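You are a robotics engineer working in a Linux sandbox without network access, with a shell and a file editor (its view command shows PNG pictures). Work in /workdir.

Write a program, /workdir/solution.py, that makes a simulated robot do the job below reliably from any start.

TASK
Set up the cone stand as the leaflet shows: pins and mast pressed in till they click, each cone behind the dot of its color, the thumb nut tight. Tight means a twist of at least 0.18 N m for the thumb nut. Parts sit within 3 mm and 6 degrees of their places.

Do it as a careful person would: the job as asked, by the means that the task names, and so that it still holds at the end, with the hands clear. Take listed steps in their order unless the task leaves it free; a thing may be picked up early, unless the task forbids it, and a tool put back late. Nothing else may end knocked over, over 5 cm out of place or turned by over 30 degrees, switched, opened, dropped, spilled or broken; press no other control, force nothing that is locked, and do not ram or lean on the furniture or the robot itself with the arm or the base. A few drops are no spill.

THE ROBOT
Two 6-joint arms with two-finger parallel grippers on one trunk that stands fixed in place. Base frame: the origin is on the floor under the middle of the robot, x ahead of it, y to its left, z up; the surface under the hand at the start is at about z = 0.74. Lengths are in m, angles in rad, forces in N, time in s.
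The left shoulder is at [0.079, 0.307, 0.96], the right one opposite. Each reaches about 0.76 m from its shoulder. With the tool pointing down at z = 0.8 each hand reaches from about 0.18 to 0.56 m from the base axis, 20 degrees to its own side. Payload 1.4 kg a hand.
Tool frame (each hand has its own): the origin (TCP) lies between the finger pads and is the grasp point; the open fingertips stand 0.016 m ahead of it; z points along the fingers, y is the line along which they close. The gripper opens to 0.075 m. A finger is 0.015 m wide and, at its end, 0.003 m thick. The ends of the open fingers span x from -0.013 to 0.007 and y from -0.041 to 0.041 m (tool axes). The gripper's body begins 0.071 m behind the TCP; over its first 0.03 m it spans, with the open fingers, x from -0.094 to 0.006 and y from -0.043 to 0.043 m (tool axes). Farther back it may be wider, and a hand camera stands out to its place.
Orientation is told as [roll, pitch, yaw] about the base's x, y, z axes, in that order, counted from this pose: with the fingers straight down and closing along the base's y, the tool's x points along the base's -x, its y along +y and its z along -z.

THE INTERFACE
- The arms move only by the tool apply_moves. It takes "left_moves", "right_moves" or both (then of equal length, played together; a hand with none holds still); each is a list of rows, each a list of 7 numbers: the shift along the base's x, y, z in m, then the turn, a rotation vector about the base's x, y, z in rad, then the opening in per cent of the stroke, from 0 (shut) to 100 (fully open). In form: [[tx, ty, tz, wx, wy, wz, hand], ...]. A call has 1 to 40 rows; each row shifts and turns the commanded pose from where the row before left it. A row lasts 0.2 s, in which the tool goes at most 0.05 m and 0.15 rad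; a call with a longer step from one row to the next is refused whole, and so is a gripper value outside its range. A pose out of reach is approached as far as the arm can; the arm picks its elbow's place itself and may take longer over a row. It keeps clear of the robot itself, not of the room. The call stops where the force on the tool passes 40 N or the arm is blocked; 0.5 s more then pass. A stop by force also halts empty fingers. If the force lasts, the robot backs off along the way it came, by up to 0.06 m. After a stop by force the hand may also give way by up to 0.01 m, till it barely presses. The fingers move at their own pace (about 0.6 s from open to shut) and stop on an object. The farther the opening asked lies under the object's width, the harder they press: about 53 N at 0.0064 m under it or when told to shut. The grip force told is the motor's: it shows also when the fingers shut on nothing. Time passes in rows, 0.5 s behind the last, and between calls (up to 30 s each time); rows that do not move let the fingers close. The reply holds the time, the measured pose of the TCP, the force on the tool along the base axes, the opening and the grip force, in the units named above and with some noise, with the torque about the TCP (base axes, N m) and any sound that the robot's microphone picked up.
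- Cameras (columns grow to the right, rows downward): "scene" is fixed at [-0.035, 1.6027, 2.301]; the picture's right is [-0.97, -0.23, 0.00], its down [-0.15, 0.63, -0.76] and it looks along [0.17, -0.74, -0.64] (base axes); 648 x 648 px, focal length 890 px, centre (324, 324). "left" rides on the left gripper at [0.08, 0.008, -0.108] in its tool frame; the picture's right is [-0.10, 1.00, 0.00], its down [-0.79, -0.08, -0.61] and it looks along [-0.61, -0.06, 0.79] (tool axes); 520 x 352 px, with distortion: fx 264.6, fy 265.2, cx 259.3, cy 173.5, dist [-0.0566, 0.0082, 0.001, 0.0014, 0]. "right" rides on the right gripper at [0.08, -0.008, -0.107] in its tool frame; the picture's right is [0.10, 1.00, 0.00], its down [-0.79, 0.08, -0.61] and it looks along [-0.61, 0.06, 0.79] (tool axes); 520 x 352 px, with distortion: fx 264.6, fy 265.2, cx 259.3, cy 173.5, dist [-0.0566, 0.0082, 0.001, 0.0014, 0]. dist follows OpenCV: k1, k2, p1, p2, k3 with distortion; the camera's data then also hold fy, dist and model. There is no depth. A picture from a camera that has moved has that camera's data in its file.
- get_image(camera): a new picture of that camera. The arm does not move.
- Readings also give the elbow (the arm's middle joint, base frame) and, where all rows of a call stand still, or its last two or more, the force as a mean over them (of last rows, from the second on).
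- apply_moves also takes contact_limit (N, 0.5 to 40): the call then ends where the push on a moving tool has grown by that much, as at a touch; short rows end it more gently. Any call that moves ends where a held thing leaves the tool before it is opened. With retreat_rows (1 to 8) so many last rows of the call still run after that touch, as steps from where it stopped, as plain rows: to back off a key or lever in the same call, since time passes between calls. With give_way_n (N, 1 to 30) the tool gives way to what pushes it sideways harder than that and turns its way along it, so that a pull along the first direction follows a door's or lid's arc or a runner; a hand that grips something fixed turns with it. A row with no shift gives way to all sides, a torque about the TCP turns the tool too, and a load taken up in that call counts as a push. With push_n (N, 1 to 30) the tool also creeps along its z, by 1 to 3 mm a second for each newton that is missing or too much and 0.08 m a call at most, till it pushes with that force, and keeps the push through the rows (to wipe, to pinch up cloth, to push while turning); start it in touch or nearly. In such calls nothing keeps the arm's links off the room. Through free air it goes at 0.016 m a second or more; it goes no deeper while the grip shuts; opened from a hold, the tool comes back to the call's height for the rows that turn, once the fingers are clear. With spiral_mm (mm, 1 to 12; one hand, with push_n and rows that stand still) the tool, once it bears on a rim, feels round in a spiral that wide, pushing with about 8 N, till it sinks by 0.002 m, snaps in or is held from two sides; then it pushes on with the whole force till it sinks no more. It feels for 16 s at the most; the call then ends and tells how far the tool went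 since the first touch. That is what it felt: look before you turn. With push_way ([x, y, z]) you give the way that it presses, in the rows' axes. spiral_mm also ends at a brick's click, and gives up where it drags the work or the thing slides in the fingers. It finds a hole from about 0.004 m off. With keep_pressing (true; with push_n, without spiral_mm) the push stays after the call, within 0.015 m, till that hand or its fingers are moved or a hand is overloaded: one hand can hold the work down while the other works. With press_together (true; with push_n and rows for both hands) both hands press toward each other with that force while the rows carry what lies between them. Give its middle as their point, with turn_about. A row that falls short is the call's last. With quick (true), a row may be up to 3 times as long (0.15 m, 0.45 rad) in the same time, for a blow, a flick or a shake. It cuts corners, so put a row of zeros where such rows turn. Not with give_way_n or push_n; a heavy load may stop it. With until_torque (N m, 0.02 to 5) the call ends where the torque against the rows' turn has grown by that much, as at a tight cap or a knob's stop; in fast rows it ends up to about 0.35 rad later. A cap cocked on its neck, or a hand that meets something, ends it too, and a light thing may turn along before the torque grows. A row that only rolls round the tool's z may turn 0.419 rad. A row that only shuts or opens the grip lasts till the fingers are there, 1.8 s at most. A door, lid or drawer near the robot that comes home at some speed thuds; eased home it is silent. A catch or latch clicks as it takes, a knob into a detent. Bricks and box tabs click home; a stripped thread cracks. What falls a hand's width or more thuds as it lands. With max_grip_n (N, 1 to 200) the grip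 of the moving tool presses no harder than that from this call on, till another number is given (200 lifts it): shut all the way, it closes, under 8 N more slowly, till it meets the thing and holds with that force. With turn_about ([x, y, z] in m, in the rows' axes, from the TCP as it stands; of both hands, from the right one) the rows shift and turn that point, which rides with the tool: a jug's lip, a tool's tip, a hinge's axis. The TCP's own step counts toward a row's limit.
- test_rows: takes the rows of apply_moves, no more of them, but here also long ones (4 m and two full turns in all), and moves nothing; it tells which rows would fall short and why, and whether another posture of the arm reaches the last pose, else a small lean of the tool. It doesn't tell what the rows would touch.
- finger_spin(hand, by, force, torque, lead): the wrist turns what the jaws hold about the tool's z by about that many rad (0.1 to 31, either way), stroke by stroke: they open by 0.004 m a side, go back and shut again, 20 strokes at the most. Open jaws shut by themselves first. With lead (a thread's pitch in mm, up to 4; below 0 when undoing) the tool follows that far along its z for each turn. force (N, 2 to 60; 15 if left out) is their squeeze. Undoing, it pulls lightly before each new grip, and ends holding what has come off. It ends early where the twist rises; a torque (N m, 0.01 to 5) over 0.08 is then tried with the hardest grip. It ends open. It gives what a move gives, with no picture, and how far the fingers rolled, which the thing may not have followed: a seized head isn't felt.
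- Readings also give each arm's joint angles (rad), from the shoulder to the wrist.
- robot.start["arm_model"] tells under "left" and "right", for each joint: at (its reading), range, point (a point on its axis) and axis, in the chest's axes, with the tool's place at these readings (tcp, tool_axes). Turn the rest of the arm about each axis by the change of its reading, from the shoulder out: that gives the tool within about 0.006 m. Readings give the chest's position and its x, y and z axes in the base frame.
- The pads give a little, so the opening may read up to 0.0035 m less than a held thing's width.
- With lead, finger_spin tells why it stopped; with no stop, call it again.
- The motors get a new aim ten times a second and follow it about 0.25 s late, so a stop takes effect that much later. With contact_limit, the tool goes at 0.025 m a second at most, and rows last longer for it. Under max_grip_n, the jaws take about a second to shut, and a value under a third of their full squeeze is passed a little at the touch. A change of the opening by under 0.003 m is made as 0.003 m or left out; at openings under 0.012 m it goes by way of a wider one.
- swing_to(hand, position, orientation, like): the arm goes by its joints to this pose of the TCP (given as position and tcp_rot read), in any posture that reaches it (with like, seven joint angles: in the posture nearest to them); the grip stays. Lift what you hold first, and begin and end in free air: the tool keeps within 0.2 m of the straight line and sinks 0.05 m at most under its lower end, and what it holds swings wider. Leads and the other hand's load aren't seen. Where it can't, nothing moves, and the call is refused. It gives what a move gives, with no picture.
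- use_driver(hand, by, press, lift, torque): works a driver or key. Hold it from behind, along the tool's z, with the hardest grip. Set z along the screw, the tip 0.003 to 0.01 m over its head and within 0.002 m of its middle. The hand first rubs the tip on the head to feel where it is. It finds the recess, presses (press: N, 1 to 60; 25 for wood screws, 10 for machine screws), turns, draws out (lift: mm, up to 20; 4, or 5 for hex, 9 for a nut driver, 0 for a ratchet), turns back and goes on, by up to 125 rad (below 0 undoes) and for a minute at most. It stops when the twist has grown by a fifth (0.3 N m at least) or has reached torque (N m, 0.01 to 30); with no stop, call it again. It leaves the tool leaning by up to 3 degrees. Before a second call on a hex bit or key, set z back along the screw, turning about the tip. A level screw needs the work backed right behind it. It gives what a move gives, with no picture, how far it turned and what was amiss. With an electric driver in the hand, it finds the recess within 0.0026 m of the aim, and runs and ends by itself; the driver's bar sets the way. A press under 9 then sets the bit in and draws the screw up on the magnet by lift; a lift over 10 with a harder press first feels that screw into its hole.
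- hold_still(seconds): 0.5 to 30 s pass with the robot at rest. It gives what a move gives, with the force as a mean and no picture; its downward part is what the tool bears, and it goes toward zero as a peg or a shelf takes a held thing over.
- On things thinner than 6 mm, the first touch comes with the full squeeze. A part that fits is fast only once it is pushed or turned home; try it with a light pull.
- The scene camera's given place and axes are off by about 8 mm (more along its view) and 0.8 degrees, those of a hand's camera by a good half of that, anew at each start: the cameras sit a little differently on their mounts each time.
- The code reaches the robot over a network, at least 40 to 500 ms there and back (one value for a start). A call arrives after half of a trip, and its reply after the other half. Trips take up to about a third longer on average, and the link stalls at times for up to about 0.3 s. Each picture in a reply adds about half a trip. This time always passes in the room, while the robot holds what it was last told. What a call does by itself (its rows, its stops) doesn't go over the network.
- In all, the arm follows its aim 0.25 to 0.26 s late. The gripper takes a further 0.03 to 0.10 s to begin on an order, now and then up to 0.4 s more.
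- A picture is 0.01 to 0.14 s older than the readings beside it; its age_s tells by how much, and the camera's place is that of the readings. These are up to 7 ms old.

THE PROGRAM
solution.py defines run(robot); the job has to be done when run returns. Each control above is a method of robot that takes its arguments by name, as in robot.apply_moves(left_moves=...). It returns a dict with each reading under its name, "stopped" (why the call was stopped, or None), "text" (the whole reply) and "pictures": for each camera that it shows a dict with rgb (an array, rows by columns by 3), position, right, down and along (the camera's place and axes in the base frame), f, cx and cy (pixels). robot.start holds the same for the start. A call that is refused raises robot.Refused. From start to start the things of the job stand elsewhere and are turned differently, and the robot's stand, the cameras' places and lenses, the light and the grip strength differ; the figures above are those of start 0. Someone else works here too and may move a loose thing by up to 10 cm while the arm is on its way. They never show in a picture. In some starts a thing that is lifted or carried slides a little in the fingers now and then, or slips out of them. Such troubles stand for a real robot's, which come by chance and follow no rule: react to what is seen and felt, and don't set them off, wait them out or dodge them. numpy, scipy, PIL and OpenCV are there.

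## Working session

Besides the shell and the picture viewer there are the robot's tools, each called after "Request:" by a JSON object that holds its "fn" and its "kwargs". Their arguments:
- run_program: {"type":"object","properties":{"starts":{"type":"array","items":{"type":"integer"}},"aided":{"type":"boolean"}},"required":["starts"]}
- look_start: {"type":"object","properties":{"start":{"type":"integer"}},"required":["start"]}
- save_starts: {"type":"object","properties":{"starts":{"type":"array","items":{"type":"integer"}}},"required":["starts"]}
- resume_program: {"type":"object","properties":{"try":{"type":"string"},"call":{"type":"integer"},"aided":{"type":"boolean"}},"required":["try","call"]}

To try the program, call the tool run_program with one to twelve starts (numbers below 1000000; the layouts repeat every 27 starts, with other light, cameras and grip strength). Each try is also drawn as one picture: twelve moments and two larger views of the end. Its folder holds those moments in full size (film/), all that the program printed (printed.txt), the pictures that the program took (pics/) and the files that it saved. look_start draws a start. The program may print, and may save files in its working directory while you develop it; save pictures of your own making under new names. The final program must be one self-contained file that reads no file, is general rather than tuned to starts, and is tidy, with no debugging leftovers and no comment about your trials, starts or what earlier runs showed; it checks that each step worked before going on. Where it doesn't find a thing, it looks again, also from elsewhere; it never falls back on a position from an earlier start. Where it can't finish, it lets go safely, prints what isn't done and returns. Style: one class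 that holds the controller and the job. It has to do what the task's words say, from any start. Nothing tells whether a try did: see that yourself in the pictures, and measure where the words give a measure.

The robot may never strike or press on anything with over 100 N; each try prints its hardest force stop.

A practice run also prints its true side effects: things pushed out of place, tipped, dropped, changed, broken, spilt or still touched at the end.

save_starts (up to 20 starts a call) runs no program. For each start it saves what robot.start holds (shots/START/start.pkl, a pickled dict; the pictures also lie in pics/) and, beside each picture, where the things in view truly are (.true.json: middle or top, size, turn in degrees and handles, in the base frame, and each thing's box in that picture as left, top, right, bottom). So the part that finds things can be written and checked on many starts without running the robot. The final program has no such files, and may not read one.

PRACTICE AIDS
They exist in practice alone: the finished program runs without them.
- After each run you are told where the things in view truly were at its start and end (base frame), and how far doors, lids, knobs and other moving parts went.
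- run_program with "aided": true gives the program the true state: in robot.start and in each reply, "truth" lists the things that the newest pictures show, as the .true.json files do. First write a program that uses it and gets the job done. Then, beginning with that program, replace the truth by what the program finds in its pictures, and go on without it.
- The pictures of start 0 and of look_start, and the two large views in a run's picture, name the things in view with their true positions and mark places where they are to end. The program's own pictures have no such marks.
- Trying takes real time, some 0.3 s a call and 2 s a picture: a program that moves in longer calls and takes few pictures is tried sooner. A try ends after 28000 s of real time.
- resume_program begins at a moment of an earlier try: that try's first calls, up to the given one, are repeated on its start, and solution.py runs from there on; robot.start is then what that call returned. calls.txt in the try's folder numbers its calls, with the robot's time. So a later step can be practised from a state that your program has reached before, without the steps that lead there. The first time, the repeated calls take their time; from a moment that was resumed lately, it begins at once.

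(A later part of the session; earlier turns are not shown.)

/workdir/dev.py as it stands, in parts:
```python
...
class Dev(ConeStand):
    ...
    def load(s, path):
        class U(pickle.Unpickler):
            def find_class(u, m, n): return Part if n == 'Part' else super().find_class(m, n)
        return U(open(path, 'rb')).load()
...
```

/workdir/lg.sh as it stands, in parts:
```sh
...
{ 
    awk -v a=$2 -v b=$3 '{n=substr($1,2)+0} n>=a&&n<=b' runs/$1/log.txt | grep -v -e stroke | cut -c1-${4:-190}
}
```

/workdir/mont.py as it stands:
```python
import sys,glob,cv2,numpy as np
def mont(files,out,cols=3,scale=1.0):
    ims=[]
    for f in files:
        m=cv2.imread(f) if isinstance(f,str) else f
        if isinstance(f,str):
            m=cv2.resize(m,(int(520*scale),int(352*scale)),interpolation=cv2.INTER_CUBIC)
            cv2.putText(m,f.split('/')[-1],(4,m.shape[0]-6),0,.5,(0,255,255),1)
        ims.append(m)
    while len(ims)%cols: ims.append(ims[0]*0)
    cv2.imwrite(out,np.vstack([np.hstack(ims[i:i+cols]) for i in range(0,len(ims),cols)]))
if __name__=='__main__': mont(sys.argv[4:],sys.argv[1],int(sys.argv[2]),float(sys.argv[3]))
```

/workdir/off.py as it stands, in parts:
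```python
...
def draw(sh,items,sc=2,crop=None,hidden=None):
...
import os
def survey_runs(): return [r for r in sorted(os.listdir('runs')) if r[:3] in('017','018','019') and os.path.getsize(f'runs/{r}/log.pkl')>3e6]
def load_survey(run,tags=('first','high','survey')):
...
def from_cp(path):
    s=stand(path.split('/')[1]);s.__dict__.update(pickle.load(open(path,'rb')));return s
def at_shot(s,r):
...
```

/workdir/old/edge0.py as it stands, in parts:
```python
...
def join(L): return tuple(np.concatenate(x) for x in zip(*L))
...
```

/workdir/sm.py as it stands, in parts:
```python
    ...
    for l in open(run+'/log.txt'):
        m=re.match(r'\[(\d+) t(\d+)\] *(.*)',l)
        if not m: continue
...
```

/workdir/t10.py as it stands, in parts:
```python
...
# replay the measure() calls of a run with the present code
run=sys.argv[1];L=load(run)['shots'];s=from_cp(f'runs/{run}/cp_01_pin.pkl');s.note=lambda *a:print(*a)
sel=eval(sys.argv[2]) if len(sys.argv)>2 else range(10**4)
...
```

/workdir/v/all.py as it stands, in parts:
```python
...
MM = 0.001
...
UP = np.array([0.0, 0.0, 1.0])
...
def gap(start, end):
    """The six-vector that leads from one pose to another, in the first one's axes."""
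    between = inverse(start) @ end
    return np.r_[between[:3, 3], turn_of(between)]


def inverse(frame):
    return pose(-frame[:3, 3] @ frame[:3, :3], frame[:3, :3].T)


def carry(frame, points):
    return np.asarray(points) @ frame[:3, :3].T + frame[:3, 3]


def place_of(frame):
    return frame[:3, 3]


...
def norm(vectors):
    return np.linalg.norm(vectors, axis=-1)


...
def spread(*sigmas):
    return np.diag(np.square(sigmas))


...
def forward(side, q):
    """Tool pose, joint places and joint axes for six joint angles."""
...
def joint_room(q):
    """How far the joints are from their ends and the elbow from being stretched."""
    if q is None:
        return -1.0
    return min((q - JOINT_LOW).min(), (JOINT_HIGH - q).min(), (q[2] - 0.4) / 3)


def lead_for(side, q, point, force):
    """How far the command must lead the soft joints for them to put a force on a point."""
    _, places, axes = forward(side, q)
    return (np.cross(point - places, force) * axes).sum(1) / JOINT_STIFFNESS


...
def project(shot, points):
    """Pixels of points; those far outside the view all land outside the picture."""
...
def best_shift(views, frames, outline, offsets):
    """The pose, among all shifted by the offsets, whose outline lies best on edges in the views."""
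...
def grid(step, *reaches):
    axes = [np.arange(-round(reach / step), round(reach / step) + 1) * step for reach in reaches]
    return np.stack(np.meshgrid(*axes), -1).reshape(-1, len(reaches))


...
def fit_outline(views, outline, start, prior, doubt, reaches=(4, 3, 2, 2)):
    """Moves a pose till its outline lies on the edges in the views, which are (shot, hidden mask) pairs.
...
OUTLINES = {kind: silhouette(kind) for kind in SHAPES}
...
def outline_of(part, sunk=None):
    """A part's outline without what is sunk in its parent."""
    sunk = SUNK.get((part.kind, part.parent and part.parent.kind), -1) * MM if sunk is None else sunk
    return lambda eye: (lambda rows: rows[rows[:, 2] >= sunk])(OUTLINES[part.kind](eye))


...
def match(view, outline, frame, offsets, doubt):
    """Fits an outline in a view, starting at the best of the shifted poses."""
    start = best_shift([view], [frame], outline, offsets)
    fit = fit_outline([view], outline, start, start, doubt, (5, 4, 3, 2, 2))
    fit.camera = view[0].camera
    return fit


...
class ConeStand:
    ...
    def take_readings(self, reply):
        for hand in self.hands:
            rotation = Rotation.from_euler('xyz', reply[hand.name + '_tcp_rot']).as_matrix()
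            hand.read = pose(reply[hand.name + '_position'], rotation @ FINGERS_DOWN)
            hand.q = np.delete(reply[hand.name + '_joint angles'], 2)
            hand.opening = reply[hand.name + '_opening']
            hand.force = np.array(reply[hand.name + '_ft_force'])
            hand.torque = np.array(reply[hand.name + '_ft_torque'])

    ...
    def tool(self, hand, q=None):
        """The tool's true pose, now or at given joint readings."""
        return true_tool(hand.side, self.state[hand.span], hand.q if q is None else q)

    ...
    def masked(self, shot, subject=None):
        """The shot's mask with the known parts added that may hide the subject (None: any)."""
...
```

```bash
cd /workdir && cat > t11.py <<'E'
from off import *
import re
for run in sorted(glob.glob('runs/02[34]_*')):
    calls={c[0]:c[2] for c in pickle.load(open(run+'/log.pkl','rb'))['calls']};kind='';ev='';o=[]
    for l in open(run+'/log.txt'):
        m=re.match(r'\[(\d+) t(\d+)\] *(.*)',l)
        if not m: continue
        n,x=int(m[1]),m[3]
        if x.startswith('GRASP'): w=x.split();kind=w[1];hn='left' if 'left' in w else 'right';lean=w[w.index('lean')+1]
        if x.startswith('>>') and ('snap' in x or 'stopped' in x): ev=('snap' if 'snap' in x else '')+('BLOCK' if 'blocked' in x else 'FORCE' if 'force' in x else '')
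        if x.startswith('press') and ev:
            F=float(x.split()[1]);side=1 if hn=='right' else -1;k=n-1
            while hn+'_joint angles' not in calls[k]: k-=1
            q=np.delete(calls[k][hn+'_joint angles'],2);f=forward(side,q)[0];ld=lead_for(side,q,place_of(f),-UP*F);g=gap(f,forward(side,q+ld)[0])
            o.append(f"{kind}{lean} {ev} {F:.0f}N({calls[k][hn+'_ft_force'][2]:.0f}>{calls[n][hn+'_ft_force'][2]:.0f}) {norm(g[:3])*1000:.0f}mm {norm(g[3:]):.2f}r j{abs(ld).max():.2f} room{joint_room(q+ld):.1f}");ev=''
    print(run[5:],' | '.join(o))
E
python3 t11.py
```

```text
023_start1 
023_start10 pin25 snap 20N(16>21) 117mm 0.34r j0.14 room0.3 | pin25 snap 20N(16>22) 101mm 0.30r j0.12 room0.4 | pin25 BLOCK 35N(28>4) 153mm 0.48r j0.18 room0.5 | pin25 BLOCK 30N(19>1) 145mm 0.47r j0.23 room0.6
023_start13 
023_start2 pin25 snap 25N(20>22) 142mm 0.42r j0.17 room0.4 | pin25 snap 20N(16>20) 106mm 0.33r j0.15 room0.5 | pin25 snap 20N(17>21) 104mm 0.34r j0.17 room0.6 | pin25 snap 20N(16>19) 94mm 0.31r j0.15 room0.6
024_start0 pin25 snap 25N(22>25) 135mm 0.38r j0.16 room0.3 | pin25 snap 30N(25>31) 146mm 0.43r j0.17 room0.4 | pin25 snap 25N(21>26) 109mm 0.34r j0.13 room0.5 | pin32 snap 20N(19>25) 150mm 0.54r j0.39 room0.2
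024_start1 pin38 BLOCK 0N(0>2) 0mm 0.00r j0.00 room0.2 | pin38 BLOCK 20N(15>2) 152mm 0.43r j0.21 room0.3 | pin38 snap 25N(24>29) 154mm 0.49r j0.25 room0.5 | pin38 BLOCK 15N(10>2) 115mm 0.32r j0.15 room0.2 | pin38 BLOCK 20N(16>2) 137mm 0.41r j0.20 room0.4 | pin38 BLOCK 25N(24>4) 167mm 0.50r j0.25 room0.4
024_start10 pin25 snap 20N(17>20) 111mm 0.31r j0.13 room0.3 | pin25 snap 20N(15>20) 100mm 0.30r j0.11 room0.4 | pin25 snap 25N(21>25) 110mm 0.35r j0.14 room0.5 | pin25 snap 20N(14>16) 84mm 0.27r j0.12 room0.6 | mast25 snap 25N(20>25) 114mm 0.36r j0.15 room0.3 | bar35 FORCE 0N(3>-1) 0mm 0.00r j0.00 room0.2
024_start12 pin25 snap 20N(15>20) 102mm 0.28r j0.12 room0.3 | pin25 snap 20N(18>21) 89mm 0.26r j0.11 room0.4 | pin25 snap 15N(10>16) 62mm 0.19r j0.07 room0.5 | pin25 snap 20N(16>20) 74mm 0.24r j0.09 room0.6 | mast31 snap 30N(28>32) 136mm 0.44r j0.17 room0.4 | mast31 BLOCK 0N(32>3) 0mm 0.00r j0.00 room0.3 | mast31 BLOCK 40N(36>2) 125mm 0.40r j0.20 room0.4 | mast31 BLOCK 40N(37>2) 128mm 0.42r j0.20 room0.4 | mast31 snap 30N(26>34) 102mm 0.33r j0.15 room0.4
024_start13 pin32 snap 20N(14>20) 142mm 0.41r j0.19 room0.3 | pin25 snap 20N(15>20) 114mm 0.33r j0.13 room0.3 | pin25 snap 20N(17>22) 104mm 0.32r j0.14 room0.5 | pin25 snap 15N(9>12) 73mm 0.23r j0.10 room0.5
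024_start14 
024_start16 pin25 snap 25N(18>26) 142mm 0.41r j0.16 room0.3 | pin25 snap 15N(7>14) 81mm 0.24r j0.10 room0.4 | pin25 snap 25N(23>24) 119mm 0.37r j0.16 room0.5 | pin25 snap 20N(19>20) 90mm 0.29r j0.13 room0.6 | holder46 FORCE 0N(1>1) 0mm 0.00r j0.00 room0.4 | mast25 snap 30N(23>28) 144mm 0.46r j0.18 room0.3
024_start2 pin25 snap 15N(10>16) 93mm 0.28r j0.13 room0.4 | pin25 snap 20N(15>20) 108mm 0.34r j0.15 room0.5 | pin25 snap 20N(17>21) 102mm 0.33r j0.16 room0.6 | pin25 snap 15N(9>13) 72mm 0.24r j0.12 room0.6 | mast18 snap 20N(16>21) 92mm 0.29r j0.12 room0.3
024_start7 pin32 snap 15N(11>15) 108mm 0.30r j0.13 room0.2 | pin25 snap 20N(15>20) 112mm 0.32r j0.12 room0.3 | pin25 snap 25N(22>25) 124mm 0.38r j0.15 room0.4 | pin25 snap 20N(16>19) 73mm 0.24r j0.10 room0.6
024_start8 pin25 snap 25N(22>26) 117mm 0.35r j0.14 room0.4 | pin25 snapFORCE 25N(22>2) 107mm 0.33r j0.13 room0.5 | pin25 snap 20N(17>23) 64mm 0.20r j0.09 room0.5
```

```bash
cd /workdir && cat > vw.py <<'E'
from off import *
# vw.py RUN "[calls]" scale radius z : held part (red, as believed before the measure) in the shots taken at these calls
run=sys.argv[1];L=load(run)['shots'];s=from_cp(f'runs/{run}/cp_01_pin.pkl');ims=[]
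sc=float(sys.argv[3]) if len(sys.argv)>3 else 1;rad=int(sys.argv[4]) if len(sys.argv)>4 else 0;z=float(sys.argv[5])/1000 if len(sys.argv)>5 else 0
sel=eval(sys.argv[2])
for r in L:
    if r['n'] not in sel: continue
    sh=at_shot(s,r);items=[];c=carry(s.tool(sh.hand),(0,0,0))
    for p in s.parts:
        if p.hand: items.append((s.tool(p.hand)@p.grip,OUTLINES[p.kind],(0,0,255)));c=carry(items[-1][0],UP*z)
        elif p.frame is not None and not rad and carry(inverse(sh.camera),place_of(p.frame))[2]>.03 and p.kind in r['tag']: items.append((p.frame,outline_of(p),(0,255,0)))
    m=draw(sh,items,sc,(*project(sh,c),rad) if rad else None);cv2.putText(m,f"{r['n']} {r['hand']} {r['tag']}",(4,16),0,.5,(0,255,255),1);ims.append(m)
mont(ims,'v/a.png',int(sys.argv[6]) if len(sys.argv)>6 else 3)
E
python3 vw.py 024_start16 "[552,556,559,561,562,567,569,570,592,594,595,598]" 1
```

```text
(no output)
```

View /workdir/v/a.png

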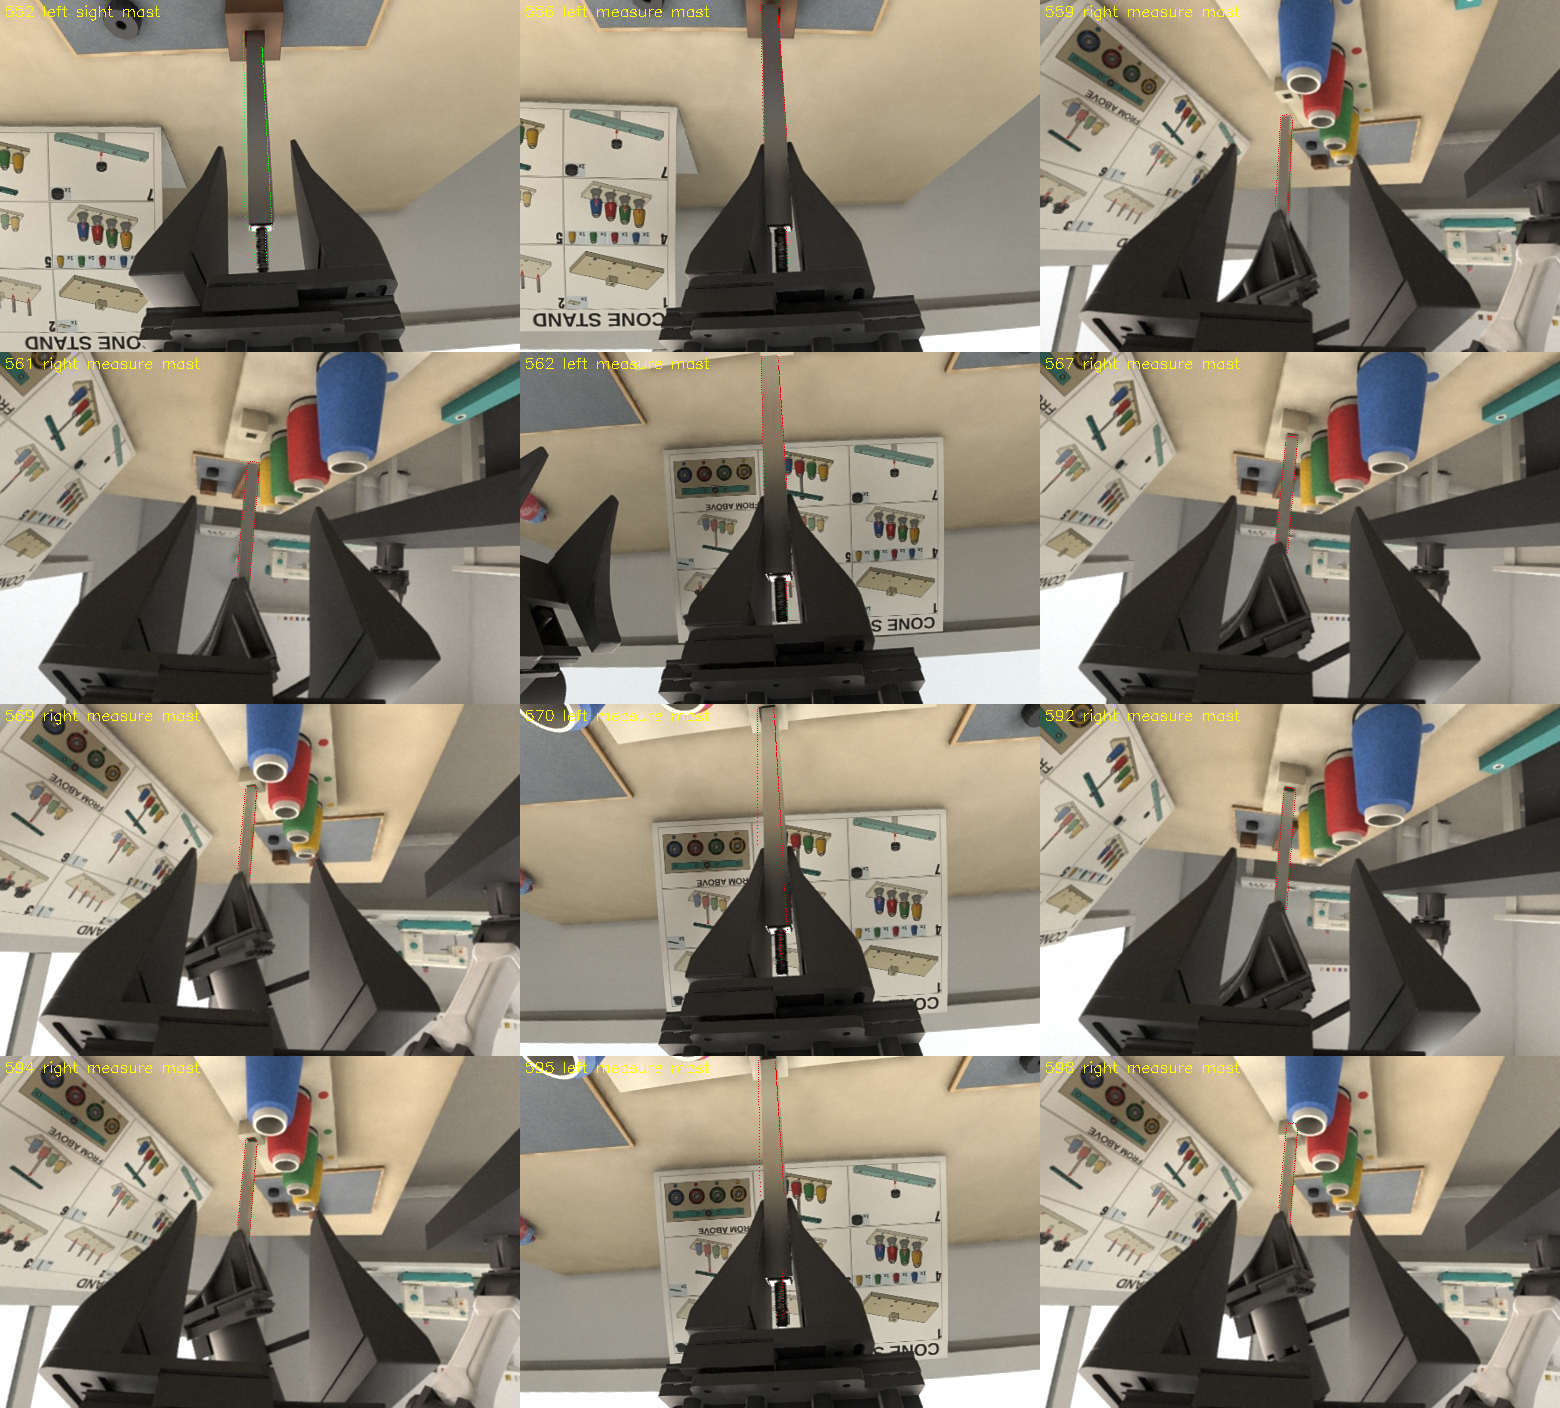

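```bash
cd /workdir && cat > t12.py <<'E'
from off import *
ims=[]
for run,idx in eval(sys.argv[1]):
  L=load(run)['shots'];s=from_cp(f'runs/{run}/cp_01_pin.pkl')
  for r in L:
    if r['n'] not in idx: continue
    sh=at_shot(s,r);hid=s.masked(sh);v=[(sh,hid)]
    st=best_shift(v,[s.base.frame],base_outline,grid(MM,.008,.008,0));f=fit_outline(v,base_outline,st,st,spread(.004,.004,.002,.006,.006,.02))
    m=draw(sh,[(f.frame,base_outline,(0,0,255))],1,None,hid);m[hid>0]=m[hid>0]*.6+np.array((100,0,0))
    cv2.putText(m,f"{run[9:]} {r['n']} {r['hand']} {f.share:.2f} {f.hits} {gap(s.base.frame,f.frame)[:3]*1000}",(4,16),0,.5,(0,255,255),1);ims.append(m)
mont(ims,'v/a.png',3)
E
python3 t12.py "[('024_start0',[590,591,606]),('024_start7',[306,307]),('024_start13',[358,359]),('024_start16',[355,356]),('024_start2',[486,487])]"
```

```text
(no output)
```

View /workdir/v/a.png

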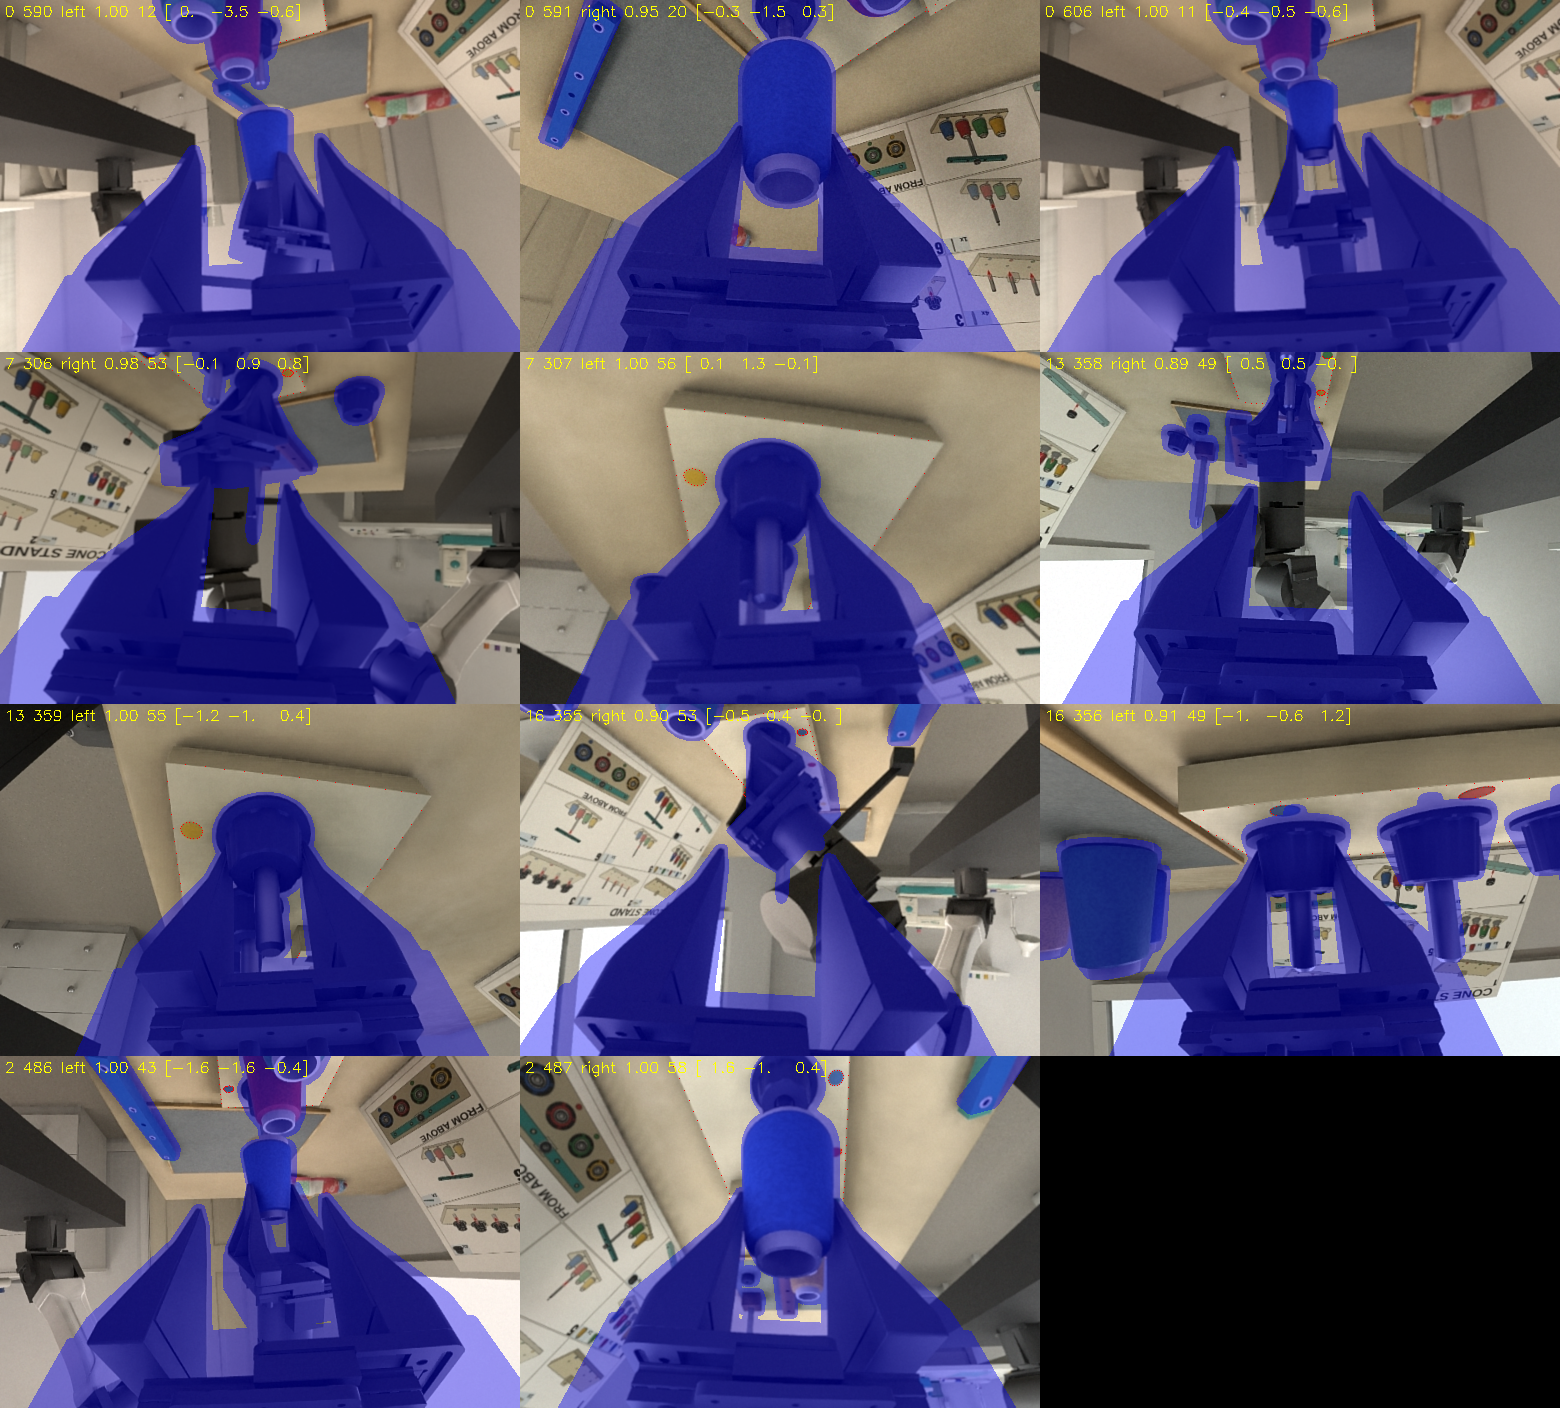

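```bash
cd /workdir; ls; wc -l src/*.py; cat mk.sh; cat dev.py
```

```text
__pycache__
a2.py
a3.py
a4.py
a5.py
a6.py
cal.pkl
cam.py
dev.py
dump.py
dump.txt
dump2.py
e1.py
e2.py
ed.py
kin.py
lg.sh
lib.py
mk.sh
mont.py
off.py
old
pics
runs
shots
shots.py
sm.py
solution.py
src
start0
t1.py
t10.py
t11.py
t12.py
t2.py
t3.py
t4.py
t5.py
t6.py
t7.py
t8.py
t9.py
v
vw.py
x1.py
x2.py
x3.py
xl.py
   252 src/a_geo.py
   297 src/b_vis.py
   274 src/c_parts.py
   407 src/d_ctl.py
   219 src/e_see.py
   161 src/f_plan.py
   365 src/g_job.py
  1975 total
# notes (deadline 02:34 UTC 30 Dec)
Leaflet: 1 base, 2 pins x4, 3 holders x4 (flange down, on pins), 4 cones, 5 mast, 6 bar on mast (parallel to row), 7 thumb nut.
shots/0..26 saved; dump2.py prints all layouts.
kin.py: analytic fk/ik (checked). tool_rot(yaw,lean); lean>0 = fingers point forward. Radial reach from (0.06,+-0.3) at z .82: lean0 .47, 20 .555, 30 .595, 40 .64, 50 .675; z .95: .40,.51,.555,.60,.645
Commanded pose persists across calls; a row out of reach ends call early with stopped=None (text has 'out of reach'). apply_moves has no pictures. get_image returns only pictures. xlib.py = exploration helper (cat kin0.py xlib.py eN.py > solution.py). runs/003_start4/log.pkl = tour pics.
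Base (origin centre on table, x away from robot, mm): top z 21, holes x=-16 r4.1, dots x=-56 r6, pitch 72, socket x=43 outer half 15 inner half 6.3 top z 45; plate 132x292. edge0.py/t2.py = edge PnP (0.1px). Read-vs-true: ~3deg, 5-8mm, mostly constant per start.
runs/004_start6,11/log.pkl: finger pics (tag finger) + calibration poses (tag cal). Base is loose & may be moved by 'someone' early (start 11: +55mm).
Joints: backlash-like deadband mrad ~[5,14,11,11,9,8]; decaying dither (8 rows, 1.5x) gives ~0.7mm. Real time ~0.7 s per sim s, 2 starts ran in parallel.
'arm would meet the other arm' also cuts a call short (cmd pose then = where it got to).
#!/bin/bash
cd /workdir; cat src/[a-z]_*.py "$@" > solution.py; python3 -m py_compile solution.py

import pickle, time, traceback, os, sys
np.set_printoptions(precision=1, suppress=True, linewidth=250)
RESUME = {}; STOP = None; LIMIT = 1900; MAX_TROUBLES = 5
class Logged:
    def __init__(s, robot): s.r = robot; s.start = robot.start; s.Refused = robot.Refused; s.n = 0; s.first = 0; s.truth = robot.start.get('truth'); s.t = 0; s.calls = []; s.out = open('log.txt', 'w', buffering=1)
    def say(s, *a): print(f'[{s.n} t{s.t:.0f}]', *a, file=s.out)
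    def __getattr__(s, name):
        def call(**k):
            s.n += 1
            if s.t > LIMIT: raise Stop
            r = getattr(s.r, name)(**k)
            if r.get('truth'): s.truth = r['truth']
            s.t = r.get('time_s', s.t)
            extra = [l for l in r['text'].split('\n') if l and not l.startswith(('time_s', 'left_', 'right_', 'chest', 'stops so far')) and 'joints allow' not in l]
            if extra and name != 'get_image': s.say('   >>', ' | '.join(extra)[:300])
            s.calls.append((s.n, name, {a: b for a, b in r.items() if a.startswith(('left_', 'right_', 'time'))}))
            return r
        return call
def show(f): return 'None' if f is None else f'{place_of(f)*1000} yaw {heading(f)/DEG:.1f} tilt {tilt_of(f)/DEG:.1f}'
KINDS = {'spool pin': 'pin', 'square mast': 'mast', 'cone holder': 'holder', 'thread guide bar': 'bar', 'thumb nut': 'nut'}
class Stop(Exception): pass
class Dev(ConeStand):
    def __init__(s, robot):
        s.shots = []; s.tag = ''; s.resumed = False; s.troubles = []; s.count = 0; s.bt = None
        if len(robot.start.get('pictures', ())) == 3: super().__init__(Logged(robot))
        else:
            s.robot = Logged(robot); t = round(robot.start['time_s'], 1)
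            path = min(RESUME, key=lambda p: abs(s.load(p)['time'] - t)); s.__dict__.update(s.load(path)); s.robot.n = s.robot.first = s.calls; s.resumed = True
    def load(s, path):
        class U(pickle.Unpickler):
            def find_class(u, m, n): return Part if n == 'Part' else super().find_class(m, n)
        return U(open(path, 'rb')).load()
    def note(s, *a): s.robot.say(*a)
    def state_copy(s): return [dict(kind=p.kind, colour=p.colour, frame=p.frame, seat=p.seat, parent=p.parent and s.parts.index(p.parent), hand=p.hand and p.hand.name, grip=p.grip, hold=p.hold, done=p.done) for p in s.parts]
    def look(s, hand):
        shot = super().look(hand); o = s.other(hand)
        s.shots.append(dict(n=s.robot.n, file=s.robot.n + 1 - s.robot.first, tag=sys._getframe(1).f_code.co_name + ' ' + s.tag, hand=hand.name, q=hand.q, opening=hand.opening, state=s.state.copy(), mount=hand.mount, mounts=[h.mount for h in s.hands], camera=shot.camera,
            tool=s.tool(hand), other=s.tool(o), oq=o.q, oo=o.opening, f=shot.focal, c=shot.centre, lens=shot.lens, truth=s.robot.truth, parts=s.state_copy(), cream=hand.cream))
        b = [t for t in s.robot.truth or () if 'stand base' in t['name']]
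        if b: s.bt = shift(*b[0]['centre'][:2], TABLE) @ spin((b[0]['yaw'] + 90) * DEG)
        return shot
    def error(s, part):
        if not s.robot.truth or s.bt is None or part.frame is None: return ''
        mid = carry(s.bt @ inverse(s.base.frame) @ part.frame, UP * SHAPES[part.kind][-1][-1] * MM / 2)
        c = [t for t in s.robot.truth if ('cone' if t['name'].endswith('thread cone') else KINDS.get(t['name'])) == part.kind]
        if not c: return ''
        t = min(c, key=lambda t: norm(mid - t['centre']))
        return f"ERR {(mid - t['centre']) * 1000} tilt {tilt_of(part.frame)/DEG:.1f}/{t['tilt']}"
    def survey(s):
        if s.resumed: return
        s.tag = 'survey'; super().survey(); s.note('base', show(s.base.frame), s.colours)
        for p in s.parts: s.note(' ', p.kind, p.colour or '', show(p.frame))
    def persist(s, step, *a):
        s.count += 1; s.checkpoint(f'{s.count:02d}_' + '_'.join(map(str, a)))
        if STOP and STOP(s, a): raise Stop
        def logged(*a):
            try: return step(*a)
            except Exception as e:
                s.note('TROUBLE', repr(e), [f'{f.name}:{f.lineno}' for f in traceback.extract_tb(e.__traceback__)][1:]); s.troubles.append(e)
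                if len(s.troubles) >= MAX_TROUBLES: raise Stop
                raise
        return super().persist(logged, *a)
    def recover(s):
        s.note('recover'); s.tag = 'recover'
        try: super().recover()
        except Exception as e:
            s.note('TROUBLE', repr(e), [f'{f.name}:{f.lineno}' for f in traceback.extract_tb(e.__traceback__)][1:]); raise
    def grasp(s, plan):
        s.tag = plan.part.kind; w = plan.way
        s.note('GRASP', plan.part.kind, plan.part.colour or '', plan.hand.name, f'az {w.azimuth/DEG:.0f} lean {w.lean/DEG:.0f} follow {w.follow} roll {w.roll/DEG:.0f} ease {plan.ease:.2f}', show(plan.part.frame))
        g = super().grasp(plan); s.note(f'  shut {plan.hand.opening*1000:.1f}'); return g
    def fit_resting(s, part, shots, reach):
        fit = super().fit_resting(part, shots, reach)
        if s.tag != 'survey' and sys._getframe(1).f_code.co_name != 'confirm':
            s.note('  fit', sys._getframe(2).f_code.co_name, part.kind, fit and f'{fit.share:.2f} d {(place_of(fit.frame) - place_of(part.frame)) * 1000} z {fit.frame[2,3]*1000:.1f} tilt {tilt_of(fit.frame)/DEG:.1f}')
        return fit
    def deliver(s, part, place):
        s.note('DELIVER', part.kind, place.parent and place.parent.kind, show(place_frame(place))); s.place = place; super().deliver(part, place)
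    def measure(s, part, place=None, lookouts=()):
        super().measure(part, place, lookouts)
        if place: s.note('    at', gap(place_frame(s.place), part.frame)[:3] * 1000, s.error(part))
    def press(s, part, goal, forces, wiggle=0.0):
        hand = part.hand
        try: super().press(part, goal, forces, wiggle)
        finally:
            f = s.tool(hand) @ part.grip; g = gap(goal @ part.grip, f)
            s.note(f'  press {forces[-1]:.0f} w{wiggle:.1f} aim {((goal @ part.grip)[2,3] - place_frame(s.place)[2,3])*1000:.1f} at', (place_of(f) - place_of(place_frame(s.place))) * 1000, 'rot', g[3:] / DEG, 'F', hand.force)
    def lookouts(s, part, place, seated):
        o = super().lookouts(part, place, seated); w = s.other(part.hand)
        s.note('  lookouts', [(place_of(t @ w.mount) - carry(place_frame(place), UP * place.entry)) * 1000 for t in o]); return o
    def confirm(s, part, hand, lookouts):
        super().confirm(part, hand, lookouts); s.note('  placed', s.error(part))
    def pull_base(s, goal):
        s.note('PULL', show(s.base.frame), '->', show(goal)); super().pull_base(goal); s.note('  base', show(s.base.frame))
    def checkpoint(s, name):
        s.calls = s.robot.n; s.time = s.robot.t
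        d = {k: v for k, v in s.__dict__.items() if k not in ('robot', 'shots', 'resumed')}
        open(f'cp_{name}.pkl', 'wb').write(dumps(d)); s.note('checkpoint', name, 'call', s.robot.n, f'cpu {time.process_time():.0f}')
    def save(s):
        pickle.dump(dict(shots=s.shots, calls=s.robot.calls), open('log.pkl', 'wb'))
import types
sys.modules['partmod'] = types.ModuleType('partmod'); sys.modules['partmod'].Part = Part; Part.__module__ = 'partmod'
dumps = pickle.dumps
def run(robot):
    s = Dev(robot)
    try: s.run()
    except Stop: pass
    except Exception as e: print('CRASH', repr(e)); s.note('CRASH', traceback.format_exc())
    finally: s.save()
```

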